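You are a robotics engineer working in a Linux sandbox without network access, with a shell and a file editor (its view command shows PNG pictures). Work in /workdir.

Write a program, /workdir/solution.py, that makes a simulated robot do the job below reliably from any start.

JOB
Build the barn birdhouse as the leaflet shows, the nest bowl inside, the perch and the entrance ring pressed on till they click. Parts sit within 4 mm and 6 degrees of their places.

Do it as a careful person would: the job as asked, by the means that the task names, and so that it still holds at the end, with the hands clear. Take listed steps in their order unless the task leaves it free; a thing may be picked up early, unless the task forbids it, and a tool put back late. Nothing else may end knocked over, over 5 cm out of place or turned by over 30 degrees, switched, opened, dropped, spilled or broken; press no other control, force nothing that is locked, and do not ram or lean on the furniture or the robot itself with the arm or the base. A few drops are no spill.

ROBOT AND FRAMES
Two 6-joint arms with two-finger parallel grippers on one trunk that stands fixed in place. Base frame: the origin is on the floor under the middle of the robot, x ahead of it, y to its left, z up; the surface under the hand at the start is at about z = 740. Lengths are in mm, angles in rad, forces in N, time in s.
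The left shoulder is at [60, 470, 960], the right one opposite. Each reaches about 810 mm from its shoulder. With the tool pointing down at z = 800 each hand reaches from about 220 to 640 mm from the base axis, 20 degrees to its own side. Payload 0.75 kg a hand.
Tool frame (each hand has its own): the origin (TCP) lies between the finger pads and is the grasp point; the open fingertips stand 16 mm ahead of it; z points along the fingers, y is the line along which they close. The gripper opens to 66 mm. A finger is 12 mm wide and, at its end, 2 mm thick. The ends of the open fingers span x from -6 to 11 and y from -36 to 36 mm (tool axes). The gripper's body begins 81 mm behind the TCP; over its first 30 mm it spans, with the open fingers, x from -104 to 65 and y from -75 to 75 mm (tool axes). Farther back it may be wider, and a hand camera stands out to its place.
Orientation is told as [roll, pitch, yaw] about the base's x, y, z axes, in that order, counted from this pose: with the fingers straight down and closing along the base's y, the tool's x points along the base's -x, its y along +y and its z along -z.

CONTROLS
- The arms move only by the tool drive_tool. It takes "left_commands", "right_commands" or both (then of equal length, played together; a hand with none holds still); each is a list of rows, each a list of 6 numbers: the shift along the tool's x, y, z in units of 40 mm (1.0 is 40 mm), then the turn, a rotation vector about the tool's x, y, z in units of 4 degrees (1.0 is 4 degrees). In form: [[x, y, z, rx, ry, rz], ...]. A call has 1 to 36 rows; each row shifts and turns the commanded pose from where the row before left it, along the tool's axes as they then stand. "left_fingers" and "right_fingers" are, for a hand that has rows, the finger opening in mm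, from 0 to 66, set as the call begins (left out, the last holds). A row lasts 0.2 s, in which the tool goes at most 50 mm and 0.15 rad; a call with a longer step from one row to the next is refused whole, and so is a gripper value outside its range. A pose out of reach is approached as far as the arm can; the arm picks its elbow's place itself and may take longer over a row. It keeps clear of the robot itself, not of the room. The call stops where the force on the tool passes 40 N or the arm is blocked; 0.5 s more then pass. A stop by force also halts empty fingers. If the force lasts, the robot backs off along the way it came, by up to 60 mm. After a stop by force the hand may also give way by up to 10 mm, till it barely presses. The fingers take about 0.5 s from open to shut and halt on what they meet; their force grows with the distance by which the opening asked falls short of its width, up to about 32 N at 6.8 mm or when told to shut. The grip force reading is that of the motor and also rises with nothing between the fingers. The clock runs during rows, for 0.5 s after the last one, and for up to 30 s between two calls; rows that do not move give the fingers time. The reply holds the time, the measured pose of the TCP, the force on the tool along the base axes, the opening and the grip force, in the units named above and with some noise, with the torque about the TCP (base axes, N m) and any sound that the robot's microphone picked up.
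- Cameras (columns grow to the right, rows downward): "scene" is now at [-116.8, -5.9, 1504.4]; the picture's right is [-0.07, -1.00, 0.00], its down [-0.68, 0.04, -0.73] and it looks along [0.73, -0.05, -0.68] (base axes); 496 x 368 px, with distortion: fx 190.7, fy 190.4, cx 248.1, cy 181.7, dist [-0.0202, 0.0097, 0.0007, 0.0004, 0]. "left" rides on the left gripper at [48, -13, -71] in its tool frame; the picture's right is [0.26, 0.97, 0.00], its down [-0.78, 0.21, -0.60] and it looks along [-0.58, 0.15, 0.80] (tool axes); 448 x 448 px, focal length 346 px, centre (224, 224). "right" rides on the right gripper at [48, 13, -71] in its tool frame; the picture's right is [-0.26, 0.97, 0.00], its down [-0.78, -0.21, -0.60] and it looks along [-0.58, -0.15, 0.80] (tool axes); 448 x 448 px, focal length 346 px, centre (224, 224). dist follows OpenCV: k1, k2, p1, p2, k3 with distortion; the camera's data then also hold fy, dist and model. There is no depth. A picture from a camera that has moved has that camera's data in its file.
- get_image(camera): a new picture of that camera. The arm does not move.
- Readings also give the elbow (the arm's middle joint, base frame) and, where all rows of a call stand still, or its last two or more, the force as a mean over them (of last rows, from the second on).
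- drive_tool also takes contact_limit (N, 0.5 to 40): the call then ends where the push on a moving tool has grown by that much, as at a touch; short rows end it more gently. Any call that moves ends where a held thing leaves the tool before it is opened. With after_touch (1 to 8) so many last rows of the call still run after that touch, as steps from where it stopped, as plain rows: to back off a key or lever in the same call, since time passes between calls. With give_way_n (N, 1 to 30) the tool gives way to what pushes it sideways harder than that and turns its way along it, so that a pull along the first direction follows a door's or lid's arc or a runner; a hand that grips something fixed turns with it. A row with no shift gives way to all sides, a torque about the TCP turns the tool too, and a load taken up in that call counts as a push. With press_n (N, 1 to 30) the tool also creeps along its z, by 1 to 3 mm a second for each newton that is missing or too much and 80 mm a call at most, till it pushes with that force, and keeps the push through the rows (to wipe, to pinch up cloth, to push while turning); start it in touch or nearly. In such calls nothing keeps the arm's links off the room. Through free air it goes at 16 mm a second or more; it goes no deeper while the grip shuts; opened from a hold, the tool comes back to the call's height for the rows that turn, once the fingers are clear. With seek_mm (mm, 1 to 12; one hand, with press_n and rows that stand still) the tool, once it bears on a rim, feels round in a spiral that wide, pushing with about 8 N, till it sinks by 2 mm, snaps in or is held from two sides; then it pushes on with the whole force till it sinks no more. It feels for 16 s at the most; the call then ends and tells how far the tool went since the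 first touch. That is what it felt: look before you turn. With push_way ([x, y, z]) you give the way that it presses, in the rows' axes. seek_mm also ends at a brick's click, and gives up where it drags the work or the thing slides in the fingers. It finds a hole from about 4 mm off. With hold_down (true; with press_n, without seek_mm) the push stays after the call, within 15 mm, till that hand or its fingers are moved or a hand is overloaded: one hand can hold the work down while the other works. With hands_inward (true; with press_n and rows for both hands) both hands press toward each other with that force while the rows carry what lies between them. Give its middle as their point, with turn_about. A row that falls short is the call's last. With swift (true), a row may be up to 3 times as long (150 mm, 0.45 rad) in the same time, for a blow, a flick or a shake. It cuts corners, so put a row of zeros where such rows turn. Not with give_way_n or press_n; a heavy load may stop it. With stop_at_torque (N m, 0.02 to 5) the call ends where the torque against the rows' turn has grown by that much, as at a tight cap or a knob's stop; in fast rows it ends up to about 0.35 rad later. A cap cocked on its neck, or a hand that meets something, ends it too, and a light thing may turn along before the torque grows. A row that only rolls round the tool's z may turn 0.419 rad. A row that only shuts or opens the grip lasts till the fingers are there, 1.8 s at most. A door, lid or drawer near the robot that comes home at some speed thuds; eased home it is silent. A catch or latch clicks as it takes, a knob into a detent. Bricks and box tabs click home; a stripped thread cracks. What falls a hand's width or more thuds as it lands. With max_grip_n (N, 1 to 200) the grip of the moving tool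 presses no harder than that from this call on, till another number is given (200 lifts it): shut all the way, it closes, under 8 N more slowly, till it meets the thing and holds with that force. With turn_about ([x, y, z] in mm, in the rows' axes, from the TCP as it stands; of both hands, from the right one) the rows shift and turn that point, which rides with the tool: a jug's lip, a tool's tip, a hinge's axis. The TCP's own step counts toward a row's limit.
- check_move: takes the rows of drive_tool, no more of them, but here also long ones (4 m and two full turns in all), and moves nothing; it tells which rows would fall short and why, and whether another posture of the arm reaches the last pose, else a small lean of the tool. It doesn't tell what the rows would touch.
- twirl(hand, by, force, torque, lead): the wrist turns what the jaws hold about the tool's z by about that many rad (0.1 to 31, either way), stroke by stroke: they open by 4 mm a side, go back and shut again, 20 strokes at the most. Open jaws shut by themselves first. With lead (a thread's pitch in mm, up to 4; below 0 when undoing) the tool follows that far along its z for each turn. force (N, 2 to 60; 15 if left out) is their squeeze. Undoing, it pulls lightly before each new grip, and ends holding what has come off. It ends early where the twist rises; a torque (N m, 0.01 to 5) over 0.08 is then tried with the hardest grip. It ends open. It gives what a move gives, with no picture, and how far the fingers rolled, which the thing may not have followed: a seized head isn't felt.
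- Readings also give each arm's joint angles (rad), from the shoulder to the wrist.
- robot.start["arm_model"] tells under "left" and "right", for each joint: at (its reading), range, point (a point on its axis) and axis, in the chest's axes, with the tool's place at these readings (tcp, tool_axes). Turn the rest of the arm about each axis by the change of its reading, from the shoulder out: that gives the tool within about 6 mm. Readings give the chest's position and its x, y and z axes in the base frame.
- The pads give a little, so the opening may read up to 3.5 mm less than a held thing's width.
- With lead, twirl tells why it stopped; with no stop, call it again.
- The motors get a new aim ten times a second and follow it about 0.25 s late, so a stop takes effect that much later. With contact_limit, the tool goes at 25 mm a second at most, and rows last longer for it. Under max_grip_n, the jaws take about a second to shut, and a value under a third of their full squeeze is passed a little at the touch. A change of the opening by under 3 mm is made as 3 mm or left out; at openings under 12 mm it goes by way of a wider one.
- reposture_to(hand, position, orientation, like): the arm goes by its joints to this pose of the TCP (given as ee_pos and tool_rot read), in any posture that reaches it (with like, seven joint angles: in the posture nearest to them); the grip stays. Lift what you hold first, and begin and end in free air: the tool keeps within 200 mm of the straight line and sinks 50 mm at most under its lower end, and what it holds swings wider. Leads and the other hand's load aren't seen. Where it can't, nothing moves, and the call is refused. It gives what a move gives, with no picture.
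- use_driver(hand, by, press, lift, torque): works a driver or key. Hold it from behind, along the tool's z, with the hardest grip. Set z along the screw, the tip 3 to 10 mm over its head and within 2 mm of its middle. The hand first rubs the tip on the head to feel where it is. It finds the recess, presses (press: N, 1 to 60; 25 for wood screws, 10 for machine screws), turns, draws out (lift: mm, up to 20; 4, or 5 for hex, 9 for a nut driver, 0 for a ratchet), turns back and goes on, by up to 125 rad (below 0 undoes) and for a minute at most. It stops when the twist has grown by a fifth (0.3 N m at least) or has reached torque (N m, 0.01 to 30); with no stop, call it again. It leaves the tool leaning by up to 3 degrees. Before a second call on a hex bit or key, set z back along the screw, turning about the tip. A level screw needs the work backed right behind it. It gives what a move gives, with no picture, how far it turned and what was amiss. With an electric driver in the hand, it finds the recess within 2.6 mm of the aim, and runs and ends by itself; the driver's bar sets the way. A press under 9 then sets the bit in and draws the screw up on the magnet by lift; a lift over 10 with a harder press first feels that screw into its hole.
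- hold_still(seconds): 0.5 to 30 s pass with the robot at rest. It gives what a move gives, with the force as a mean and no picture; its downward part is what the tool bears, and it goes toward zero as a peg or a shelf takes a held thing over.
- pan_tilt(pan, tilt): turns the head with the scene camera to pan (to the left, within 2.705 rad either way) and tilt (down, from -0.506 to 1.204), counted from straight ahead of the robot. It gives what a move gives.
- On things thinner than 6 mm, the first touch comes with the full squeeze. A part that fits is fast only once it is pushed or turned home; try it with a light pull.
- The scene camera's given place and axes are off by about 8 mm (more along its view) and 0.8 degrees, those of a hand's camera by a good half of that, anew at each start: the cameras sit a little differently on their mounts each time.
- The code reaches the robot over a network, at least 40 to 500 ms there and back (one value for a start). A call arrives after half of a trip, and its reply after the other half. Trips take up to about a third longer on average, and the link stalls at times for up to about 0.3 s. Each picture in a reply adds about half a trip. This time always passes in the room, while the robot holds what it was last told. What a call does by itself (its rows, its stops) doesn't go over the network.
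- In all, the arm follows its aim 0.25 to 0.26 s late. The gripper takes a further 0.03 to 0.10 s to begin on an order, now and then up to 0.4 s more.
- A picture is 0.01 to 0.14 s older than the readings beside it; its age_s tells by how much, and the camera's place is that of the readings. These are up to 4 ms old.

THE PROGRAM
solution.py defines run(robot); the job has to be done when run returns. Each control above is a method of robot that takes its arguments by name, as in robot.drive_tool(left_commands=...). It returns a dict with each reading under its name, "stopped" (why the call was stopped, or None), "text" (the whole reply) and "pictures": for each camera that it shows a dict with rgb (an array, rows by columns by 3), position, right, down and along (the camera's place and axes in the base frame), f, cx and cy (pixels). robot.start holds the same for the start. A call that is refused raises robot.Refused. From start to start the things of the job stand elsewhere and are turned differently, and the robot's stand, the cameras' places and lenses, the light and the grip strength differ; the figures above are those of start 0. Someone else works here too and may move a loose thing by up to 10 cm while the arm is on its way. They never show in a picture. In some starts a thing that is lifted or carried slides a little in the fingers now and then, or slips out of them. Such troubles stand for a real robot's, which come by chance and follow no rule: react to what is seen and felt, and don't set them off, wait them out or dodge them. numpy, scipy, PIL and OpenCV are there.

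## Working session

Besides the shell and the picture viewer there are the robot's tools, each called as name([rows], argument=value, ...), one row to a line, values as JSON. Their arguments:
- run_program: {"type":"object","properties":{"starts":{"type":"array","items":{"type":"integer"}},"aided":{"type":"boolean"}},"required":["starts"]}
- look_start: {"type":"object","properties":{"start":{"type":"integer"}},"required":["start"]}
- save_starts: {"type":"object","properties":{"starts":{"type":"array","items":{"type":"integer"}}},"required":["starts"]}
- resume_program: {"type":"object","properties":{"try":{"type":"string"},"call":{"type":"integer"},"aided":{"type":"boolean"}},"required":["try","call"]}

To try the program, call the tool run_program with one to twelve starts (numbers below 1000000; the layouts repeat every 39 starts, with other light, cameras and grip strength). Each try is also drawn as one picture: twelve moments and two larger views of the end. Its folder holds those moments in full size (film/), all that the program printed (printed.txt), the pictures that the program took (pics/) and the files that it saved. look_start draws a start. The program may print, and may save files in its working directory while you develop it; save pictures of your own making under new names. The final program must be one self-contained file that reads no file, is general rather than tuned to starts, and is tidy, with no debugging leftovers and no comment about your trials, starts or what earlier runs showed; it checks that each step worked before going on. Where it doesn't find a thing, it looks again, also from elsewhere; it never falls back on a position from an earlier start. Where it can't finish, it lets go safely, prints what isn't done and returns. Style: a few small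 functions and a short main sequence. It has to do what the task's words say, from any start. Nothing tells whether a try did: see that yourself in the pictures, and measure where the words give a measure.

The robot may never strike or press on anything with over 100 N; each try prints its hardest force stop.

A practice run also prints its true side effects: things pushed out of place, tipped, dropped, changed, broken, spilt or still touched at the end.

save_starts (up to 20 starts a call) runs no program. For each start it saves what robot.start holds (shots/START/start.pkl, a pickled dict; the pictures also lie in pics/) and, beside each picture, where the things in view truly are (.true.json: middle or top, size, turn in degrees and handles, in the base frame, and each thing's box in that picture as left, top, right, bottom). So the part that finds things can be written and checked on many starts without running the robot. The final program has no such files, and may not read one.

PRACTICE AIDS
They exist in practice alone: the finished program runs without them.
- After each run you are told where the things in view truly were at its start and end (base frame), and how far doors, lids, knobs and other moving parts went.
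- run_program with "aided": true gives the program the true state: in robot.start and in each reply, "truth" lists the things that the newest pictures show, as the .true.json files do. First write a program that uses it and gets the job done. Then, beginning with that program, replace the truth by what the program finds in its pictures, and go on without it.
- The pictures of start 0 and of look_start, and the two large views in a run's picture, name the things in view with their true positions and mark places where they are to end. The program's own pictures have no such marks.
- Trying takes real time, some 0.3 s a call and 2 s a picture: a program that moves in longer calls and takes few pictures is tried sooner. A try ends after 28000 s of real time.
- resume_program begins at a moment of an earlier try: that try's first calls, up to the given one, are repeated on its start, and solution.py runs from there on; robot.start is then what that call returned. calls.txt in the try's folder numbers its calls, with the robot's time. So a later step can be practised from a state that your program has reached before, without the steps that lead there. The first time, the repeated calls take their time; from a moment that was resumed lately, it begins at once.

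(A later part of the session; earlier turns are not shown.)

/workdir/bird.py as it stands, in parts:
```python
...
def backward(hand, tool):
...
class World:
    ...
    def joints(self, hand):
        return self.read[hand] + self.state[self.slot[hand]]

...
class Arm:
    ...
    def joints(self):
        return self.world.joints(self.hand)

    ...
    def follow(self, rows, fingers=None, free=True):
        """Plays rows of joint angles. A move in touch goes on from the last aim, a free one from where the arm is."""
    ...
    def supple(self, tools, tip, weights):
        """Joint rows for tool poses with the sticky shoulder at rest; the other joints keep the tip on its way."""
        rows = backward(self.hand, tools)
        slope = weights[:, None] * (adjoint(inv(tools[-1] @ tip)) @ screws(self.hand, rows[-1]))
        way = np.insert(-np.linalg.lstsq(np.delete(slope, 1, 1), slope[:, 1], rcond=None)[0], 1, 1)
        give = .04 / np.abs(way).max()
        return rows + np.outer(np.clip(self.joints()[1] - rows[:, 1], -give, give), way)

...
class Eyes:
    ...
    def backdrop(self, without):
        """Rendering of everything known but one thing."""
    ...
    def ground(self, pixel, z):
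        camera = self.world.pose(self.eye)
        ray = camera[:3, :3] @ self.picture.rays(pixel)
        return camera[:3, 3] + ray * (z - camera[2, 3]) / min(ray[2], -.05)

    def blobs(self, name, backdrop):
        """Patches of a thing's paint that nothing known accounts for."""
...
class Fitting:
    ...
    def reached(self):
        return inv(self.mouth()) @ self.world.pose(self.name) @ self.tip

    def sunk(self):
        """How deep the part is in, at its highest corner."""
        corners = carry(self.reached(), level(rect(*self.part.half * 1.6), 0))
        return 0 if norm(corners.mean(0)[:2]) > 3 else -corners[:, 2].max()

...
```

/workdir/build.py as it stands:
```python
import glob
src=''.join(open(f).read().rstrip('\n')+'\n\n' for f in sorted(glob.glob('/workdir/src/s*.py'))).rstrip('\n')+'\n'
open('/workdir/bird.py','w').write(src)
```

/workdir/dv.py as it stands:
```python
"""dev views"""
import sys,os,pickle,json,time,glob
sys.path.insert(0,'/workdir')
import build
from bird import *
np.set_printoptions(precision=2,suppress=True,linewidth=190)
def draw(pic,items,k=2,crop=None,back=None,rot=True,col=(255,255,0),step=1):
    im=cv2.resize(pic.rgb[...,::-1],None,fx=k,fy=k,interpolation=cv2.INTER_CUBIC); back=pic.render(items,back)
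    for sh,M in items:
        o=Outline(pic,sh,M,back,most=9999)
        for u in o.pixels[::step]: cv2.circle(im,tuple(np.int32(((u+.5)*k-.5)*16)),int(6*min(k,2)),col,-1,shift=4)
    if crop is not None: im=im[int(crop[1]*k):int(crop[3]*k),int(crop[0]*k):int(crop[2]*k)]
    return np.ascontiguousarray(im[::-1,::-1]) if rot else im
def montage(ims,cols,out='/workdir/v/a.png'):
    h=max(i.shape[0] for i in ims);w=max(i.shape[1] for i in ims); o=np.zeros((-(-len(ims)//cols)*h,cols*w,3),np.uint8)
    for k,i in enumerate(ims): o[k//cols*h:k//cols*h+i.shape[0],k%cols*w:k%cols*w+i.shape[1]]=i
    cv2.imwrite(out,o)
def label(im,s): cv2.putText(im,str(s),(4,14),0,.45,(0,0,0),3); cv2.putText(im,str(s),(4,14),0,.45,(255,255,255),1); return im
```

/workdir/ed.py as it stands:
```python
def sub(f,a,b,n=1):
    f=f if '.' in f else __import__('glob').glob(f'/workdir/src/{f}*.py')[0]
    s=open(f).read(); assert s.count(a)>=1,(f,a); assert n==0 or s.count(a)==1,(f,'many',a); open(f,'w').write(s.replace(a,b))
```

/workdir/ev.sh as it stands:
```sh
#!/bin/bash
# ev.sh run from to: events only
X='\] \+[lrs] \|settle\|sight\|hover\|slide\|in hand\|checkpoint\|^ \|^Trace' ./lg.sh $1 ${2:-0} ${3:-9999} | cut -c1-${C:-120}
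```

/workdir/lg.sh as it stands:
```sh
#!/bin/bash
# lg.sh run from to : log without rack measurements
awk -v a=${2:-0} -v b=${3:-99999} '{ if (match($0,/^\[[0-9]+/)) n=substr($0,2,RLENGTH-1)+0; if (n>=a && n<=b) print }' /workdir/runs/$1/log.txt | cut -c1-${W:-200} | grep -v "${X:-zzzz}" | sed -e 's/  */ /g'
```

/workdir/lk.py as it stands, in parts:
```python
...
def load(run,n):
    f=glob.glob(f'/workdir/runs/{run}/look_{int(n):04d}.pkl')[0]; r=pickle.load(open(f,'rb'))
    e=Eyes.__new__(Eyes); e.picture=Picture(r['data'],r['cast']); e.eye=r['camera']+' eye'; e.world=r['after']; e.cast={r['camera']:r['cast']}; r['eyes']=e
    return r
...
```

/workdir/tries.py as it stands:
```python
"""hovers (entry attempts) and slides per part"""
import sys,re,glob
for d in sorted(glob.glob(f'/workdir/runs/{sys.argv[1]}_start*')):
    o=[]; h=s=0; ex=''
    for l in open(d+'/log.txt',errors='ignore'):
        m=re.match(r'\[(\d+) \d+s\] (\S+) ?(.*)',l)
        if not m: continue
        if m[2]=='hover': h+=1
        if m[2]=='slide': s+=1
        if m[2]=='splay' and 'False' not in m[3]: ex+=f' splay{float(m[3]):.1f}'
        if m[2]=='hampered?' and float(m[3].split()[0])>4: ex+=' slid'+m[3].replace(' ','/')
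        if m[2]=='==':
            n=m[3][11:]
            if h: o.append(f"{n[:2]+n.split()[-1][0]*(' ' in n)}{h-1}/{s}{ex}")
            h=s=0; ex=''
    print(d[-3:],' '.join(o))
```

```bash
cd /workdir && python - <<'E'
from ed import sub
sub('s6','''    def supple(self, tools, tip, weights):
        """Joint rows for tool poses with the sticky shoulder at rest; the other joints keep the tip on its way."""
        rows = backward(self.hand, tools)
''','''    def supple(self, tools, tip, weights, resting=True):
        """Joint rows for tool poses with the sticky shoulder at rest or easing in; the others keep the tip on its way."""
        rows = backward(self.hand, tools)
        easing = (self.aim[1] - rows[0, 1]) * np.maximum(1 - np.arange(len(rows)) / 7, 0)
''')
sub('s6','''np.clip(self.joints()[1] - rows[:, 1], -give, give), way)''','''np.clip(self.joints()[1] - rows[:, 1] if resting else easing, -give, give), way)''')
sub('sa','''        self.arm.follow(self.arm.supple(tools, self.hold, self.weights) if short else backward(self.hand, tools), free=False)''','''        self.arm.follow(self.arm.supple(tools, self.hold, self.weights, short), free=False)''')
sub('sa','''np.linspace(-max(self.sunk(), 3), -depth - beyond, 8)''','''np.linspace(min(self.reached()[2, 3], -3.5), -depth - beyond, 8)''')
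E
python build.py; n=$(grep "TROUBLE the cupola" runs/036_start197/log.txt | sed -E 's/^\[([0-9]+).*/\1/'); X='settle' ./lg.sh 036_start197 $((n-6)) $((n+8)) | grep -v "wall\|gable\|panel\|perch\|ring" | cut -c1-110; sed -n 1,227p src/s3_vision.py | grep -n "def \|^class \|^[A-Z]" ; sed -n 1,30p src/s2_shapes.py
```

```text
[504 1016s] l floor: ok q0.67 f0.53 n293 s0.4 d0.1/0.1
[504 1016s] l beam: ok q0.71 f0.52 n211 s0.7 d0.6/0.1
[505 1016s] r floor: NO q0.61 f0.31 n9 s2.0 d0.3/0.1
[505 1016s] sight [ -1.55 0.16 -10.71 0.2 0.41 0.09] 10.5
[505 1016s] splay False
[505 1016s] plan cupola left 10.3 z [ 0. 0.5 -0.87]
[509 1031s] l cupola: NO q0.08 f0.20 n107 s1.2 d6.4/1.0 x3
[509 1031s] TROUBLE the cupola is not where it was
[511 1034s] l hat: ok q0.66 f0.68 n242 s1.4 d0.3/0.1
[511 1034s] spot score cupola 0.85
[511 1034s] l spot cupola: [336. 359. 742.] yaw 73 (0.4s)
[511 1034s] plan cupola left 10.3 z [ 0. 0.5 -0.87]
[513 1037s] l cupola: ok q0.72 f0.77 n115 s1.3 d1.2/0.6
[515 1040s] l cupola: ok q0.80 f0.90 n108 s0.5 d0.2/0.2
5:PAINTS = {
23:PAINT = {name: i for i, name in enumerate(PAINTS)}
24:MEAN, SPREAD = np.array(list(PAINTS.values()), np.float32).transpose(1, 0, 2)
25:PLAIN = np.array([PAINT[paint] for paint in "any board table white green teal yellow navy lining".split()]
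27:SIDELONG = np.float32([-.6, .08, -.09])
30:def expected(paint):
36:def likeness(tint, paint):
40:class Picture:
43:    def __init__(self, data, cast):
54:    def classes(self):
59:    def project(self, points):
62:    def rays(self, pixels):
66:    def inside(self, pixels, margin):
69:    def render(self, items, onto=None):
94:def sample(image, pixels, way=cv2.INTER_LINEAR):
99:class Outline:
102:    def __init__(self, picture, shape, frame, backdrop, most=360):
126:    def scan(self, reach):
145:    def support(self, offsets, blur):
155:    def nearest(self, offsets, blur):
165:def search(outline, mean, cover, rng):
180:def polish(outline, twist, mean, cover):
193:def backing(outline, scores):
202:class Fit:
205:    def __init__(self, picture, shape, guess, cover, backdrop, start=np.zeros(6)):

# ---------------------------------------------------------------- the kit's shapes

UPRIGHT = spin(X, 90)
SLOPE = 30
EAVE = np.array([58, 105.4])
UPHILL = np.array([-np.cos(np.radians(SLOPE)), np.sin(np.radians(SLOPE))])
OUTWARD = np.array([UPHILL[1], -UPHILL[0]])
NOTCH, HOLE, PEG, TAB = 123.5, 88.3, 46.3, 12.6


def rect(width, height, x=0, y=0):
    return np.array([[-1, -1], [1, -1], [1, 1], [-1, 1]]) * [width / 2, height / 2] + [x, y]


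def circle(radius, x=0, y=0, corners=28):
    angle = np.arange(corners) * 2 * np.pi / corners
    return np.c_[x + radius * np.cos(angle), y + radius * np.sin(angle)]


def mirrored(half):
    return np.vstack([half, (np.array(half) * [-1, 1])[::-1]])


def level(outline, z):
    return np.c_[outline, np.full(len(outline), float(z))]


class Shape:
    """Painted faces and sampled edges for the cameras, boxes for clearance."""
```

run_program(starts=[223,225,228,203,204,209,216,217,224,227,231,233])

```text
start 223: the program ran to its end; ended at 1573 s after 664 calls; force stops 0; side effects: none; picture: runs/037_start223/film.png
truly, at the start (base frame, mm): birdhouse floor middle [479.0, -102.0, 759.0], turned -17.0 degrees; nest bowl middle [336.0, -235.0, 763.0], turned -91.0 degrees; front gable middle [575.0, 102.0, 820.0], turned -91.0 degrees; flower gable middle [581.0, 247.0, 820.0], turned -91.0 degrees; window wall middle [481.0, 245.0, 804.0], turned -91.0 degrees; roof panel middle [575.0, -333.0, 783.0], turned -175.0 degrees; window wall middle [480.0, 101.0, 804.0], turned -91.0 degrees; roof panel middle [505.0, -332.0, 783.0], turned -175.0 degrees; ridge beam middle [426.0, 198.0, 765.0], turned -24.0 degrees; wooden cupola middle [363.0, 320.0, 763.0], turned 12.0 degrees; cupola roof middle [291.0, 44.0, 758.0], turned 128.0 degrees; rooster vane middle [420.0, -278.0, 772.0], turned -91.0 degrees; entrance ring middle [348.0, -349.0, 752.0], turned -60.0 degrees; wooden perch middle [336.0, -450.0, 752.0], turned -94.0 degrees; birdhouse project board middle [448.0, -77.0, 749.0], turned -91.0 degrees
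truly, at the end (base frame, mm): birdhouse floor middle [354.0, 0.0, 759.0], turned -1.0 degrees; front gable middle [353.0, -49.0, 833.0], turned -1.0 degrees; flower gable middle [355.0, 64.0, 833.0], turned -1.0 degrees; roof panel middle [311.0, 10.0, 890.0], turned 179.0 degrees; window wall middle [300.0, 11.0, 817.0], turned -91.0 degrees; roof panel middle [397.0, 9.0, 890.0], turned -1.0 degrees; ridge beam middle [354.0, 9.0, 910.0], turned -1.0 degrees; wooden cupola middle [354.0, 9.0, 936.0], turned 90.0 degrees; cupola roof middle [354.0, 9.0, 958.0], turned -179.0 degrees; rooster vane middle [356.0, 9.0, 984.0], turned 1.0 degrees
ring: the ring is not where it was
ALL DONE []

start 225: the program ran to its end; ended at 1235 s after 571 calls; force stops 0; side effects: none; picture: runs/037_start225/film.png
truly, at the start (base frame, mm): birdhouse floor middle [500.0, -147.0, 759.0], turned -120.0 degrees; nest bowl middle [340.0, -280.0, 763.0], turned -90.0 degrees; front gable middle [575.0, 60.0, 820.0], turned -90.0 degrees; flower gable middle [580.0, 205.0, 820.0], turned -90.0 degrees; window wall middle [480.0, 202.0, 804.0], turned -90.0 degrees; roof panel middle [580.0, -375.0, 783.0], turned -175.0 degrees; window wall middle [480.0, 58.0, 804.0], turned -90.0 degrees; roof panel middle [510.0, -375.0, 783.0], turned -175.0 degrees; ridge beam middle [390.0, 130.0, 765.0], turned 0.0 degrees; cupola roof middle [300.0, 143.0, 758.0], turned 85.0 degrees; rooster vane middle [425.0, -322.0, 772.0], turned -90.0 degrees; entrance ring middle [281.0, -395.0, 752.0], turned 129.0 degrees; wooden perch middle [391.0, -511.0, 752.0], turned 96.0 degrees; birdhouse project board middle [450.0, -120.0, 749.0], turned -90.0 degrees
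truly, at the end (base frame, mm): birdhouse floor middle [356.0, 5.0, 759.0], turned 0.0 degrees; front gable middle [356.0, -44.0, 833.0], turned 0.0 degrees; flower gable middle [355.0, 68.0, 833.0], turned 0.0 degrees; roof panel middle [312.0, 14.0, 890.0], turned -180.0 degrees; window wall middle [302.0, 15.0, 817.0], turned -90.0 degrees; roof panel middle [399.0, 14.0, 890.0], turned 0.0 degrees; ridge beam middle [355.0, 15.0, 910.0], turned 0.0 degrees; wooden cupola middle [355.0, 15.0, 936.0], turned -90.0 degrees; cupola roof middle [355.0, 15.0, 958.0], turned -180.0 degrees; rooster vane middle [356.0, 15.0, 984.0], turned 0.0 degrees
ALL DONE []

start 228: the program ran to its end; ended at 1233 s after 647 calls; force stops 0; side effects: none; picture: runs/037_start228/film.png
truly, at the start (base frame, mm): birdhouse floor middle [391.0, 44.0, 759.0], turned 175.0 degrees; nest bowl middle [354.0, -109.0, 763.0], turned -12.0 degrees; front gable middle [575.0, 210.0, 820.0], turned -90.0 degrees; flower gable middle [580.0, 355.0, 820.0], turned -90.0 degrees; window wall middle [480.0, 352.0, 804.0], turned -90.0 degrees; roof panel middle [580.0, -225.0, 783.0], turned -121.0 degrees; window wall middle [480.0, 208.0, 804.0], turned -90.0 degrees; roof panel middle [510.0, -225.0, 783.0], turned -121.0 degrees; ridge beam middle [430.0, 237.0, 765.0], turned 13.0 degrees; wooden cupola middle [430.0, 349.0, 763.0], turned 127.0 degrees; cupola roof middle [286.0, 433.0, 758.0], turned 65.0 degrees; rooster vane middle [425.0, -172.0, 772.0], turned -90.0 degrees; entrance ring middle [379.0, -214.0, 752.0], turned -18.0 degrees; wooden perch middle [367.0, -326.0, 752.0], turned 71.0 degrees; birdhouse project board middle [450.0, 30.0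, 749.0], turned -90.0 degrees
truly, at the end (base frame, mm): birdhouse floor middle [355.0, 4.0, 759.0], turned 1.0 degrees; front gable middle [356.0, -45.0, 833.0], turned 1.0 degrees; flower gable middle [354.0, 68.0, 833.0], turned 1.0 degrees; roof panel middle [312.0, 14.0, 890.0], turned -179.0 degrees; window wall middle [300.0, 13.0, 817.0], turned -89.0 degrees; roof panel middle [398.0, 14.0, 890.0], turned 1.0 degrees; ridge beam middle [355.0, 14.0, 910.0], turned -179.0 degrees; wooden cupola middle [355.0, 14.0, 936.0], turned -89.0 degrees; cupola roof middle [356.0, 14.0, 958.0], turned -179.0 degrees; rooster vane middle [357.0, 14.0, 984.0], turned 2.0 degrees
ALL DONE []

start 203: the program ran to its end; ended at 1323 s after 653 calls; force stops 0; side effects: none; picture: runs/037_start203/film.png
truly, at the start (base frame, mm): birdhouse floor middle [488.0, -46.0, 759.0], turned 104.0 degrees; nest bowl middle [392.0, -187.0, 763.0], turned -90.0 degrees; front gable middle [627.0, 153.0, 820.0], turned -90.0 degrees; flower gable middle [632.0, 298.0, 820.0], turned -90.0 degrees; window wall middle [532.0, 295.0, 804.0], turned -90.0 degrees; roof panel middle [632.0, -282.0, 783.0], turned -168.0 degrees; window wall middle [532.0, 151.0, 804.0], turned -90.0 degrees; roof panel middle [562.0, -282.0, 783.0], turned -168.0 degrees; ridge beam middle [402.0, 210.0, 765.0], turned 115.0 degrees; wooden cupola middle [484.0, 347.0, 763.0], turned 93.0 degrees; cupola roof middle [352.0, 100.0, 758.0], turned 144.0 degrees; rooster vane middle [477.0, -228.0, 772.0], turned -90.0 degrees; entrance ring middle [375.0, -295.0, 752.0], turned -22.0 degrees; wooden perch middle [433.0, -407.0, 752.0], turned -74.0 degrees; birdhouse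 project board middle [502.0, -27.0, 749.0], turned -90.0 degrees
truly, at the end (base frame, mm): birdhouse floor middle [403.0, 4.0, 759.0], turned 0.0 degrees; front gable middle [404.0, -45.0, 833.0], turned 1.0 degrees; flower gable middle [403.0, 68.0, 833.0], turned 1.0 degrees; roof panel middle [360.0, 14.0, 890.0], turned -179.0 degrees; window wall middle [349.0, 13.0, 817.0], turned -89.0 degrees; roof panel middle [446.0, 14.0, 890.0], turned 1.0 degrees; ridge beam middle [403.0, 15.0, 910.0], turned -179.0 degrees; wooden cupola middle [404.0, 15.0, 936.0], turned -89.0 degrees; cupola roof middle [404.0, 15.0, 958.0], turned 0.0 degrees; rooster vane middle [405.0, 15.0, 984.0], turned 1.0 degrees
floor: the floor is not where it was
ALL DONE []

start 204: the program ran to its end; ended at 1393 s after 649 calls; force stops 0; side effects: none; picture: runs/037_start204/film.png
truly, at the start (base frame, mm): birdhouse floor middle [422.0, -124.0, 759.0], turned -55.0 degrees; nest bowl middle [603.0, -155.0, 763.0], turned -115.0 degrees; front gable middle [625.0, 60.0, 820.0], turned -90.0 degrees; flower gable middle [630.0, 205.0, 820.0], turned -90.0 degrees; window wall middle [530.0, 202.0, 804.0], turned -90.0 degrees; roof panel middle [630.0, -375.0, 783.0], turned -59.0 degrees; window wall middle [530.0, 58.0, 804.0], turned -90.0 degrees; roof panel middle [560.0, -375.0, 783.0], turned -59.0 degrees; ridge beam middle [440.0, 130.0, 765.0], turned 0.0 degrees; wooden cupola middle [426.0, 320.0, 757.0], turned 20.0 degrees; cupola roof middle [323.0, 68.0, 757.0], turned -36.0 degrees; rooster vane middle [475.0, -322.0, 772.0], turned -90.0 degrees; entrance ring middle [354.0, -351.0, 752.0], turned -24.0 degrees; wooden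 perch middle [432.0, -483.0, 752.0], turned -105.0 degrees; birdhouse project board middle [500.0, -120.0, 749.0], turned -90.0 degrees
truly, at the end (base frame, mm): birdhouse floor middle [373.0, 2.0, 759.0], turned -1.0 degrees; front gable middle [373.0, -47.0, 833.0], turned -1.0 degrees; flower gable middle [374.0, 66.0, 833.0], turned -1.0 degrees; roof panel middle [330.0, 12.0, 890.0], turned 179.0 degrees; window wall middle [320.0, 12.0, 817.0], turned -91.0 degrees; roof panel middle [417.0, 11.0, 890.0], turned -1.0 degrees; ridge beam middle [374.0, 12.0, 910.0], turned -1.0 degrees; wooden cupola middle [374.0, 12.0, 936.0], turned 89.0 degrees; cupola roof middle [374.0, 12.0, 958.0], turned 0.0 degrees; rooster vane middle [375.0, 12.0, 984.0], turned 0.0 degrees
bowl: the bowl is not where it was
ALL DONE []

start 209: the program ran to its end; ended at 1530 s after 768 calls; force stops 0; side effects: none; picture: runs/037_start209/film.png
truly, at the start (base frame, mm): birdhouse floor middle [597.0, -29.0, 759.0], turned 178.0 degrees; nest bowl middle [392.0, -149.0, 763.0], turned 136.0 degrees; front gable middle [625.0, 210.0, 820.0], turned -90.0 degrees; flower gable middle [630.0, 355.0, 820.0], turned -90.0 degrees; window wall middle [530.0, 352.0, 804.0], turned -90.0 degrees; roof panel middle [630.0, -225.0, 783.0], turned -180.0 degrees; window wall middle [530.0, 208.0, 804.0], turned -90.0 degrees; roof panel middle [560.0, -225.0, 783.0], turned -180.0 degrees; ridge beam middle [297.0, 290.0, 747.0], turned 176.0 degrees; wooden cupola middle [386.0, 373.0, 763.0], turned -104.0 degrees; rooster vane middle [475.0, -171.0, 772.0], turned -90.0 degrees; entrance ring middle [361.0, -303.0, 752.0], turned 1.0 degrees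; wooden perch middle [459.0, -316.0, 752.0], turned 2.0 degrees; birdhouse project board middle [500.0, 30.0, 749.0], turned -90.0 degrees
truly, at the end (base frame, mm): birdhouse floor middle [401.0, -2.0, 759.0], turned 0.0 degrees; front gable middle [401.0, -51.0, 833.0], turned 0.0 degrees; flower gable middle [401.0, 62.0, 833.0], turned 0.0 degrees; roof panel middle [358.0, 7.0, 890.0], turned -180.0 degrees; window wall middle [347.0, 8.0, 817.0], turned -90.0 degrees; roof panel middle [444.0, 7.0, 890.0], turned 0.0 degrees; ridge beam middle [401.0, 9.0, 910.0], turned 180.0 degrees; wooden cupola middle [401.0, 9.0, 936.0], turned 0.0 degrees; cupola roof middle [402.0, 9.0, 958.0], turned 0.0 degrees; rooster vane middle [403.0, 9.0, 984.0], turned 0.0 degrees
ALL DONE []

start 216: the program ran to its end; ended at 1536 s after 754 calls; force stops 0; side effects: none; picture: runs/037_start216/film.png
truly, at the start (base frame, mm): birdhouse floor middle [563.0, -175.0, 759.0], turned -108.0 degrees; nest bowl middle [457.0, -7.0, 763.0], turned 94.0 degrees; front gable middle [625.0, 60.0, 820.0], turned -90.0 degrees; flower gable middle [630.0, 205.0, 820.0], turned -90.0 degrees; window wall middle [530.0, 202.0, 804.0], turned -90.0 degrees; roof panel middle [630.0, -375.0, 783.0], turned -179.0 degrees; window wall middle [530.0, 58.0, 804.0], turned -90.0 degrees; roof panel middle [560.0, -375.0, 783.0], turned -179.0 degrees; ridge beam middle [297.0, 140.0, 747.0], turned -177.0 degrees; wooden cupola middle [578.0, 294.0, 761.0], turned -3.0 degrees; cupola roof middle [322.0, 17.0, 757.0], turned -27.0 degrees; rooster vane middle [475.0, -321.0, 772.0], turned -90.0 degrees; entrance ring middle [422.0, -370.0, 752.0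], turned -94.0 degrees; wooden perch middle [511.0, -492.0, 752.0], turned 169.0 degrees; birdhouse project board middle [500.0, -120.0, 749.0], turned -90.0 degrees
truly, at the end (base frame, mm): birdhouse floor middle [390.0, -4.0, 759.0], turned -2.0 degrees; front gable middle [389.0, -53.0, 833.0], turned -2.0 degrees; flower gable middle [392.0, 60.0, 833.0], turned -1.0 degrees; roof panel middle [348.0, 7.0, 890.0], turned 179.0 degrees; window wall middle [337.0, 7.0, 817.0], turned -92.0 degrees; roof panel middle [434.0, 4.0, 890.0], turned -1.0 degrees; ridge beam middle [391.0, 7.0, 910.0], turned 179.0 degrees; wooden cupola middle [391.0, 7.0, 936.0], turned -91.0 degrees; cupola roof middle [391.0, 7.0, 958.0], turned 179.0 degrees; rooster vane middle [393.0, 7.0, 984.0], turned -1.0 degrees
cupola: the cupola is not where it was
ALL DONE []

start 217: the program ran to its end; ended at 1251 s after 639 calls; force stops 0; side effects: none; picture: runs/037_start217/film.png
truly, at the start (base frame, mm): birdhouse floor middle [564.0, -114.0, 759.0], turned 42.0 degrees; nest bowl middle [387.0, -129.0, 763.0], turned 20.0 degrees; front gable middle [625.0, 110.0, 820.0], turned -90.0 degrees; flower gable middle [630.0, 255.0, 820.0], turned -90.0 degrees; window wall middle [530.0, 252.0, 804.0], turned -90.0 degrees; roof panel middle [630.0, -325.0, 783.0], turned -177.0 degrees; window wall middle [530.0, 108.0, 804.0], turned -90.0 degrees; roof panel middle [560.0, -325.0, 783.0], turned -177.0 degrees; ridge beam middle [445.0, 112.0, 765.0], turned 2.0 degrees; wooden cupola middle [447.0, 255.0, 763.0], turned -25.0 degrees; cupola roof middle [489.0, 169.0, 758.0], turned 93.0 degrees; rooster vane middle [475.0, -272.0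, 772.0], turned -90.0 degrees; entrance ring middle [418.0, -317.0, 752.0], turned -176.0 degrees; wooden perch middle [526.0, -365.0, 752.0], turned -35.0 degrees; birdhouse project board middle [500.0, -70.0, 749.0], turned -90.0 degrees
truly, at the end (base frame, mm): birdhouse floor middle [387.0, 6.0, 759.0], turned 2.0 degrees; front gable middle [390.0, -43.0, 833.0], turned 2.0 degrees; flower gable middle [385.0, 70.0, 833.0], turned 2.0 degrees; roof panel middle [344.0, 14.0, 890.0], turned -178.0 degrees; window wall middle [333.0, 13.0, 817.0], turned -88.0 degrees; roof panel middle [430.0, 17.0, 890.0], turned 2.0 degrees; ridge beam middle [387.0, 17.0, 910.0], turned 2.0 degrees; wooden cupola middle [388.0, 17.0, 936.0], turned 2.0 degrees; cupola roof middle [388.0, 17.0, 958.0], turned -178.0 degrees; rooster vane middle [389.0, 17.0, 984.0], turned 2.0 degrees
ALL DONE []

start 224: the program ran to its end; ended at 1396 s after 697 calls; force stops 0; side effects: none; picture: runs/037_start224/film.png
truly, at the start (base frame, mm): birdhouse floor middle [401.0, -71.0, 759.0], turned -165.0 degrees; nest bowl middle [390.0, -280.0, 763.0], turned -90.0 degrees; front gable middle [625.0, 60.0, 820.0], turned -90.0 degrees; flower gable middle [630.0, 205.0, 820.0], turned -90.0 degrees; window wall middle [530.0, 202.0, 804.0], turned -90.0 degrees; roof panel middle [630.0, -375.0, 783.0], turned -38.0 degrees; window wall middle [530.0, 58.0, 804.0], turned -90.0 degrees; roof panel middle [560.0, -375.0, 783.0], turned -38.0 degrees; ridge beam middle [440.0, 130.0, 765.0], turned 0.0 degrees; wooden cupola middle [385.0, 278.0, 763.0], turned -153.0 degrees; cupola roof middle [581.0, 171.0, 758.0], turned 16.0 degrees; rooster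 vane middle [475.0, -322.0, 772.0], turned -90.0 degrees; entrance ring middle [328.0, -371.0, 752.0], turned 119.0 degrees; wooden perch middle [431.0, -450.0, 752.0], turned -169.0 degrees; birdhouse project board middle [500.0, -120.0, 749.0], turned -90.0 degrees
truly, at the end (base frame, mm): birdhouse floor middle [389.0, 8.0, 759.0], turned -2.0 degrees; front gable middle [388.0, -41.0, 833.0], turned -2.0 degrees; flower gable middle [391.0, 72.0, 833.0], turned -2.0 degrees; roof panel middle [346.0, 19.0, 890.0], turned 178.0 degrees; window wall middle [335.0, 19.0, 817.0], turned -92.0 degrees; roof panel middle [433.0, 16.0, 890.0], turned -2.0 degrees; ridge beam middle [390.0, 17.0, 910.0], turned -1.0 degrees; wooden cupola middle [390.0, 17.0, 936.0], turned -2.0 degrees; cupola roof middle [390.0, 17.0, 958.0], turned -2.0 degrees; rooster vane middle [391.0, 17.0, 984.0], turned -2.0 degrees
cupola: the cupola is not where it was
ALL DONE []

start 227: the program ran to its end; ended at 1656 s after 885 calls; force stops 0; side effects: none; picture: runs/037_start227/film.png
truly, at the start (base frame, mm): birdhouse floor middle [479.0, -115.0, 759.0], turned 12.0 degrees; nest bowl middle [460.0, -277.0, 763.0], turned 116.0 degrees; front gable middle [668.0, 56.0, 820.0], turned -89.0 degrees; flower gable middle [670.0, 201.0, 820.0], turned -89.0 degrees; window wall middle [570.0, 196.0, 804.0], turned -89.0 degrees; roof panel middle [679.0, -379.0, 783.0], turned -103.0 degrees; window wall middle [572.0, 52.0, 804.0], turned -89.0 degrees; roof panel middle [609.0, -380.0, 783.0], turned -103.0 degrees; ridge beam middle [480.0, 155.0, 765.0], turned -164.0 degrees; cupola roof middle [393.0, 279.0, 757.0], turned 125.0 degrees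; rooster vane middle [523.0, -328.0, 772.0], turned -89.0 degrees; entrance ring middle [474.0, -356.0, 752.0], turned 5.0 degrees; wooden perch middle [509.0, -528.0, 752.0], turned 5.0 degrees; birdhouse project board middle [545.0, -126.0, 749.0], turned -89.0 degrees
truly, at the end (base frame, mm): birdhouse floor middle [454.0, 11.0, 759.0], turned -1.0 degrees; front gable middle [453.0, -38.0, 833.0], turned -1.0 degrees; flower gable middle [455.0, 75.0, 833.0], turned -1.0 degrees; roof panel middle [411.0, 21.0, 890.0], turned 179.0 degrees; window wall middle [400.0, 21.0, 817.0], turned -91.0 degrees; roof panel middle [498.0, 20.0, 890.0], turned -1.0 degrees; ridge beam middle [454.0, 22.0, 910.0], turned 179.0 degrees; wooden cupola middle [454.0, 22.0, 936.0], turned -1.0 degrees; cupola roof middle [454.0, 22.0, 958.0], turned 179.0 degrees; rooster vane middle [456.0, 21.0, 984.0], turned -1.0 degrees
ALL DONE []

start 231: the program ran to its end; ended at 374 s after 127 calls; force stops 0; side effects: none; picture: runs/037_start231/film.png
truly, at the start (base frame, mm): birdhouse floor middle [566.0, -283.0, 759.0], turned 6.0 degrees; nest bowl middle [427.0, -155.0, 763.0], turned 158.0 degrees; front gable middle [626.0, -45.0, 820.0], turned -90.0 degrees; flower gable middle [631.0, 100.0, 820.0], turned -90.0 degrees; window wall middle [531.0, 97.0, 804.0], turned -90.0 degrees; roof panel middle [630.0, -480.0, 783.0], turned -178.0 degrees; window wall middle [531.0, -47.0, 804.0], turned -90.0 degrees; roof panel middle [560.0, -480.0, 783.0], turned -178.0 degrees; ridge beam middle [475.0, -8.0, 765.0], turned -165.0 degrees; wooden cupola middle [448.0, 183.0, 762.0], turned 27.0 degrees; cupola roof middle [339.0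, 38.0, 758.0], turned 92.0 degrees; rooster vane middle [475.0, -426.0, 772.0], turned -90.0 degrees; entrance ring middle [334.0, -263.0, 752.0], turned 51.0 degrees; wooden perch middle [393.0, -603.0, 752.0], turned -87.0 degrees; birdhouse project board middle [500.0, -224.0, 749.0], turned -90.0 degrees
truly, at the end (base frame, mm): birdhouse floor middle [409.0, 4.0, 779.0], turned 0.0 degrees; nest bowl middle [427.0, -155.0, 763.0], turned 158.0 degrees; front gable middle [626.0, -45.0, 820.0], turned -90.0 degrees; flower gable middle [631.0, 100.0, 820.0], turned -90.0 degrees; window wall middle [531.0, 98.0, 804.0], turned -90.0 degrees; roof panel middle [630.0, -480.0, 783.0], turned -68.0 degrees; window wall middle [531.0, -46.0, 804.0], turned -90.0 degrees; roof panel middle [560.0, -480.0, 783.0], turned -68.0 degrees; wooden cupola middle [448.0, 183.0, 762.0], turned 27.0 degrees; cupola roof middle [422.0, -271.0, 758.0], turned -90.0 degrees; rooster vane middle [475.0, -426.0, 772.0], turned -90.0 degrees; entrance ring middle [334.0, -263.0, 752.0], turned 51.0 degrees; wooden perch middle [393.0, -603.0, 752.0], turned -87.0 degrees; birdhouse project board middle [500.0, -224.0, 749.0], turned -90.0 degrees
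floor: the floor is not where it was
FAILED Trouble('the floor is not in sight')

start 233: the program ran to its end; ended at 1590 s after 811 calls; force stops 0; side effects: none; picture: runs/037_start233/film.png
truly, at the start (base frame, mm): birdhouse floor middle [409.0, -34.0, 759.0], turned 0.0 degrees; nest bowl middle [585.0, -186.0, 763.0], turned 51.0 degrees; front gable middle [625.0, 110.0, 820.0], turned -90.0 degrees; flower gable middle [630.0, 255.0, 820.0], turned -90.0 degrees; window wall middle [530.0, 252.0, 804.0], turned -90.0 degrees; roof panel middle [630.0, -325.0, 783.0], turned -39.0 degrees; window wall middle [530.0, 108.0, 804.0], turned -90.0 degrees; roof panel middle [560.0, -325.0, 783.0], turned -39.0 degrees; ridge beam middle [332.0, 239.0, 765.0], turned 2.0 degrees; wooden cupola middle [426.0, 329.0, 763.0], turned 23.0 degrees; cupola roof middle [369.0, 105.0, 758.0], turned -52.0 degrees; rooster vane middle [475.0, -272.0, 772.0], turned -90.0 degrees; entrance ring middle [425.0, -316.0, 752.0], turned 28.0 degrees; wooden perch middle [507.0, -467.0, 752.0], turned -35.0 degrees; birdhouse project board middle [500.0, -70.0, 749.0], turned -90.0 degrees
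truly, at the end (base frame, mm): birdhouse floor middle [387.0, 8.0, 759.0], turned 2.0 degrees; front gable middle [388.0, -40.0, 833.0], turned 2.0 degrees; flower gable middle [385.0, 72.0, 833.0], turned 2.0 degrees; roof panel middle [343.0, 17.0, 890.0], turned -178.0 degrees; window wall middle [333.0, 16.0, 817.0], turned -88.0 degrees; roof panel middle [430.0, 19.0, 890.0], turned 2.0 degrees; ridge beam middle [387.0, 19.0, 910.0], turned 2.0 degrees; wooden cupola middle [387.0, 19.0, 936.0], turned -178.0 degrees; cupola roof middle [387.0, 19.0, 958.0], turned -178.0 degrees; rooster vane middle [388.0, 19.0, 984.0], turned 2.0 degrees
floor: the floor is not where it was
cupola: the cupola is not where it was
ALL DONE []
```

```bash
cd /workdir; python tries.py 037 | cut -c1-200; grep "beam" runs/037_start231/log.txt | sed 's/  */ /g' | cut -c1-100 | tr '\n' ';'; echo; ./ev.sh 037_start231 70 130 | grep -v "spot score"; cat lk.py
```

```text
203 bo1/2 faw1/2 new1/3 flg1/2 frg3/5 pe1/2 ri1/1 be1/1 splay0.9 fip4/7 sep4/7 cu1/2 ha1/2 va1/2
204 bo1/2 faw1/2 new1/3 flg1/2 frg1/2 pe2/3 ri1/1 be1/1 splay1.1 fip1/2 sep1/2 cu1/2 ha1/1 va1/2
209 bo1/2 faw1/2 new1/3 flg1/2 frg4/5 pe3/4 ri1/1 be1/1 splay1.2 fip4/6 sep4/6 cu2/3 ha1/2 va1/2
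216 bo1/2 faw1/2 new1/3 flg1/3 frg3/5 pe3/4 ri1/1 be1/2 splay3.7 fip1/2 sep1/2 cu2/3 ha1/2 va1/2
217 bo1/3 faw1/3 new1/3 flg2/4 frg1/2 pe1/2 ri1/1 be1/1 splay0.6 fip1/2 sep1/2 cu4/7 ha4/6 va1/2
223 bo1/2 faw1/3 new1/2 flg2/4 frg3/5 pe1/2 ri1/1 be1/3 splay0.8 fip4/6 sep1/3 cu1/2 ha1/2 va1/3 slid4.5/25.6/0.6
224 bo1/2 faw1/3 new1/3 slid4.9/48.4/0.36 flg2/3 frg1/2 pe2/3 ri1/1 be1/1 splay1.3 fip3/4 sep1/2 cu3/5 ha1/1 va1/2
225 bo1/2 faw1/2 new1/2 flg1/2 frg1/3 pe1/2 ri1/1 be1/1 splay1.9 fip1/2 sep1/2 cu1/2 ha2/3 va1/2
227 bo1/4 faw1/2 new1/3 flg4/5 frg4/5 pe2/3 ri1/1 be1/2 splay1.8 fip1/2 slid4.1/2.6/0.48 sep2/3 cu2/3 ha2/4 va2/3
228 bo1/2 faw1/2 slid4.3/38.0/0.44 new1/2 flg2/4 frg4/6 pe4/6 ri1/1 be1/1 splay1.0 fip2/3 sep1/2 cu1/2 ha1/2 va1/2
231 
233 bo1/4 faw1/2 new1/3 flg2/3 frg4/6 pe1/2 ri1/1 be1/2 splay5.1 fip1/2 sep8/15 cu1/2 ha2/3 va1/2
[13 43s] spot score beam 0;[16 59s] spot score beam 0;[18 65s] spot score beam 0;[27 105s] spot score beam 0;[29 111s] spot score beam 0;[31 119s] spot score beam 0;[33 126s] spot score beam 0.21;[36 139s] spot score beam 0;[39 150s] spot score beam 0;[41 154s] spot score beam 0;[43 158s] spot score beam 0;[45 161s] spot score beam 0;[48 173s] spot score beam 0;[50 176s] spot score beam 0;[53 187s] spot score beam 0;[55 191s] spot score beam 0;[59 208s] spot score beam 0;[63 224s] spot score beam 0;[66 235s] spot score beam 0;[69 246s] spot score beam 0;[71 252s] spot score beam 0;[73 255s] spot score beam 0;
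[73 255s] relay hat right 10.114341114562723 [ 418.53 -272.1 745.96]
[82 273s] gripped hat 24.7 [-0.22 0.26 0.35 -0.3 -0.07 -0.1 ]
[90 293s] set down [-0.76 1.22 0.48 0.19 0.11 0.22]
[93 297s] plan floor right 10.8 z [ 0.34 0. -0.94]
[100 310s] entered [ 0.15 1.13 0.09 -0.12 -0.06 -0.12]
[101 312s] gripped floor 26.8 [-0.01 0.51 0.04 -0.12 0.06 -0.12]
[102 313s] skid [ 0.35 0.86 1.38 -0.15 0.58 0.36]
[110 332s] set down [ 5.46 3.22 14.4 0.78 -1.46 0.42]
[113 336s] TROUBLE the floor is not where it was
[127 374s] Traceback (most recent call last):
bird.Lost: the floor is not where it was

During handling of the above exception, another exception occurred:


"""lk.py run n[@name or @x0,y0,x1,y1] ... : overlays"""
from dv import *
def load(run,n):
    f=glob.glob(f'/workdir/runs/{run}/look_{int(n):04d}.pkl')[0]; r=pickle.load(open(f,'rb'))
    e=Eyes.__new__(Eyes); e.picture=Picture(r['data'],r['cast']); e.eye=r['camera']+' eye'; e.world=r['after']; e.cast={r['camera']:r['cast']}; r['eyes']=e
    return r
def show(r,k=1,name=None,crop=None,plain=False,which='after',size=440):
    e=r['eyes']; e.world=w=r[which]; pic=e.picture
    if name:
        M=[f[1] for f in r['fits'] if f[0]==name]; M=M[-1] if M else w.pose(name,e.eye)
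        u=pic.project(carry(M,HULLS[name])).clip(0,448); c=(u.min(0)+u.max(0))/2; h=min(224,max((u.max(0)-u.min(0)).max()/2+10,20)); c=c.clip(h,448-h); crop=(*(c-h),*(c+h))
    if crop is not None: k=size/max(crop[2]-crop[0],crop[3]-crop[1])
    im=cv2.resize(pic.rgb[...,::-1],None,fx=k,fy=k,interpolation=cv2.INTER_CUBIC)
    fits={f[0]:f for f in r['fits']}
    for n in [] if plain else w.known():
        if n=='board': continue
        M=fits[n][1] if n in fits else w.pose(n,e.eye); col=(255,255,0) if n in fits and fits[n][2] else (255,0,255) if n in fits else (255,128,0)
        for u in Outline(pic,SHAPES[n],M,e.backdrop(n),most=9999).pixels: cv2.circle(im,tuple(np.int32(((u+.5)*k-.5)*16)),int(5*min(k,2.5)),col,-1,shift=4)
    if crop is not None: im=im[int(crop[1]*k):int(crop[3]*k),int(crop[0]*k):int(crop[2]*k)]
    return label(np.ascontiguousarray(im if r['camera']=='scene' else im[::-1,::-1]),f"{r['n']} {r['camera']}")
if __name__=='__main__':
    run=sys.argv[1]; ims=[]; cols=3
    for a in sys.argv[2:]:
        if '_start' in a: run=a; continue
        if a.startswith('c='): cols=int(a[2:]); continue
        plain=a.endswith('!'); a=a.rstrip('!'); n,_,c=a.partition('@'); r=load(run,n)
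        ims.append(show(r,plain=plain,name=c.replace('_',' ') if c and ',' not in c else None,crop=[float(v) for v in c.split(',')] if ',' in c else None))
    montage(ims,min(cols,len(ims)))
```

```bash
cd /workdir && python lk.py 037_start231 33 36 39 41 43 45 c=3
```

```text
(no output)
```

View /workdir/v/a.png

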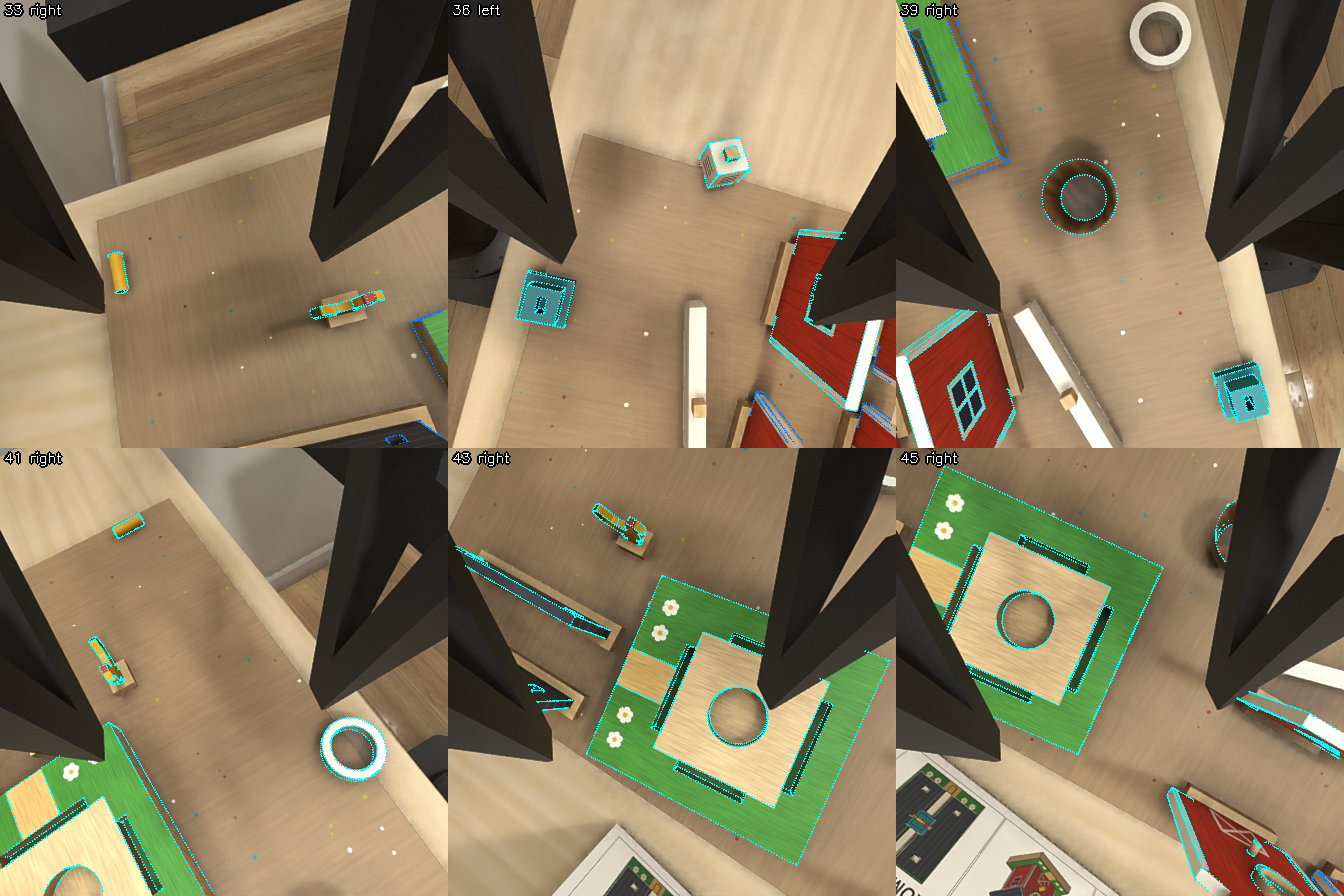

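```bash
cd /workdir && python - <<'E'
from lk import *
import bird; bird.log=lambda *a:None
for n in (33,36,39,41,43,45,48,50,53,55,59,63,66,69,71,73):
    r=load('037_start231',n); e=r['eyes']
    print(n,e.ground(np.array([224,224.]),760).round(0),[(int(a),p[:2].round(0).tolist()) for a,p,b in e.blobs('beam',e.backdrop('beam'))])
E
python lk.py 037_start231 59 63 66 69 71 73 c=3; sed -n 1,98p src/s3_vision.py
```

```text
33 [ 378. -497.  760.] [(843, [233.0, -589.0])]
36 [417. 123. 760.] [(1567, [469.0, 10.0])]
39 [ 401. -128.  760.] [(1830, [480.0, -18.0]), (966, [333.0, -263.0])]
41 [ 388. -374.  760.] []
43 [ 559. -336.  760.] [(2648, [725.0, -299.0])]
45 [ 562. -189.  760.] [(7195, [745.0, -212.0])]
48 [542. 146. 760.] [(1077, [464.0, 3.0])]
50 [334. 217. 760.] []
53 [ 346. -541.  760.] [(3898, [240.0, -682.0])]
55 [ 506. -567.  760.] []
59 [623.  64. 760.] []
63 [ 225. -551.  760.] [(1484, [231.0, -649.0])]
66 [453.  44. 760.] [(1869, [471.0, 1.0])]
69 [466. -52. 760.] [(2155, [473.0, -2.0])]
71 [ 371. -265.  760.] [(1487, [274.0, -373.0])]
73 [ 377. -238.  760.] [(2760, [721.0, -152.0]), (858, [486.0, 38.0])]

# ---------------------------------------------------------------- pictures

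# Mean and spread of a paint's log brightness, log(red / green) and log(blue / green) on a face that looks up.
PAINTS = {
    "any": ((4.7, .17, -.25), (.8, .4, .4)),
    "board": ((4.85, .21, -.28), (.27, .045, .05)),
    "table": ((5.15, .15, -.26), (.25, .045, .06)),
    "wood": ((5.12, .19, -.33), (.32, .06, .08)),
    "white": ((5.36, .05, -.1), (.32, .05, .06)),
    "red": ((4.75, 1.05, -.33), (.35, .28, .16)),
    "green": ((4.65, -.49, -.74), (.33, .16, .18)),
    "teal": ((4.75, -.7, .02), (.33, .28, .11)),
    "deep": ((4.05, -.95, .06), (.4, .5, .15)),
    "yellow": ((4.92, .31, -1.08), (.33, .14, .3)),
    "ochre": ((4.2, .35, -.9), (.45, .2, .4)),
    "brown": ((4.48, .32, -.4), (.3, .09, .12)),
    "lining": ((4.3, .21, -.19), (.33, .07, .09)),
    "navy": ((4.38, .02, .05), (.33, .08, .12)),
    "shade": ((4.42, -.05, -.41), (.4, .3, .14)),
    "black": ((4.15, .05, -.07), (.38, .06, .08)),
}
PAINT = {name: i for i, name in enumerate(PAINTS)}
MEAN, SPREAD = np.array(list(PAINTS.values()), np.float32).transpose(1, 0, 2)
PLAIN = np.array([PAINT[paint] for paint in "any board table white green teal yellow navy lining".split()]
                 + [PAINT[paint] + .5 for paint in "wood red teal yellow brown black".split()])
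SIDELONG = np.float32([-.6, .08, -.09])


def expected(paint):
    """A paint's colour. The paint number's fraction grows as its face turns away from the light."""
    whole = np.asarray(paint).astype(int)
    return MEAN[whole] + SIDELONG * np.float32(2 * (paint - whole))[..., None]


def likeness(tint, paint):
    return np.exp(-.25 * (((tint - expected(paint)) / SPREAD[np.asarray(paint).astype(int)]) ** 2).sum(-1))


class Picture:
    """A camera's picture with its lens and the colour features."""

    def __init__(self, data, cast):
        self.rgb = data["rgb"]
        self.size = np.array(self.rgb.shape[1::-1])
        self.focal, self.centre = data["f"], np.array([data["cx"], data["cy"]]) - .5
        axes = np.c_[data["right"], data["down"], data["along"]]
        self.told = pose(Rotation.from_matrix(axes).as_matrix(), data["position"])
        self.light = ((self.rgb / 255) ** 2.2).astype(np.float32)
        red, green, blue = cv2.split(cv2.GaussianBlur(self.rgb.astype(np.float32), (0, 0), .7) + 8)
        self.tint = np.log(np.dstack([(red + green + blue) / 3, red / green, blue / green])) - np.float32(cast)

    def classes(self):
        """The likeliest paint of each pixel."""
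        odds = [likeness(self.tint, paint) ** 2 / SPREAD[int(paint)].prod() for paint in PLAIN]
        return PLAIN.astype(int)[np.argmax(odds, 0)]

    def project(self, points):
        return points[..., :2] / np.maximum(points[..., 2:], 3) * self.focal + self.centre

    def rays(self, pixels):
        flat = (np.asarray(pixels, float) - self.centre) / self.focal
        return np.concatenate([flat, np.ones_like(flat[..., :1])], -1)

    def inside(self, pixels, margin):
        return ((pixels > margin) & (pixels < self.size - 1 - margin)).all(-1)

    def render(self, items, onto=None):
        """Nearness (1 / depth) and paint of each pixel for shapes posed in the camera's frame."""
        near, paints = np.zeros((2, *self.size[::-1]), np.float32) if onto is None else np.array(onto)
        for shape, frame in items:
            for loops, paint in shape.faces:
                loops = [carry(frame, loop) for loop in loops]
                depths, pixels = loops[0][:, 2], [self.project(loop) for loop in loops]
                low = np.maximum(np.floor(pixels[0].min(0)), 0).astype(int)
                high = np.minimum(np.ceil(pixels[0].max(0)) + 1, self.size).astype(int)
                if depths.max() < 5 or (high <= low).any():
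                    continue
                moment = loops[0].T @ np.roll(loops[0], -1, 0)
                normal = (moment - moment.T)[[1, 2, 0], [2, 0, 1]]
                normal /= normal @ loops[0][0] + 1e-9
                dim = np.clip(1.001 + unit(normal) @ self.told[2, :3], 0, 1.3) / 2
                mask = np.zeros((high - low)[::-1], np.uint8)
                cv2.fillPoly(mask, [np.int32((loop - low) * 16) for loop in pixels], 1, shift=4)
                u, v = [(np.arange(low[k], high[k]) - self.centre[k]) * normal[k] / self.focal for k in (0, 1)]
                value = np.clip(u + v[:, None] + normal[2], 1 / depths.max(), 1 / max(depths.min(), 5))
                window = np.s_[low[1]:high[1], low[0]:high[0]]
                front = (mask > 0) & (value > near[window])
                near[window][front], paints[window][front] = value[front], PAINT[paint] + dim
        return near, paints


def sample(image, pixels, way=cv2.INTER_LINEAR):
    pixels = pixels.astype(np.float32)
    return cv2.remap(image, pixels[..., 0], pixels[..., 1], way, borderMode=cv2.BORDER_REPLICATE)
```

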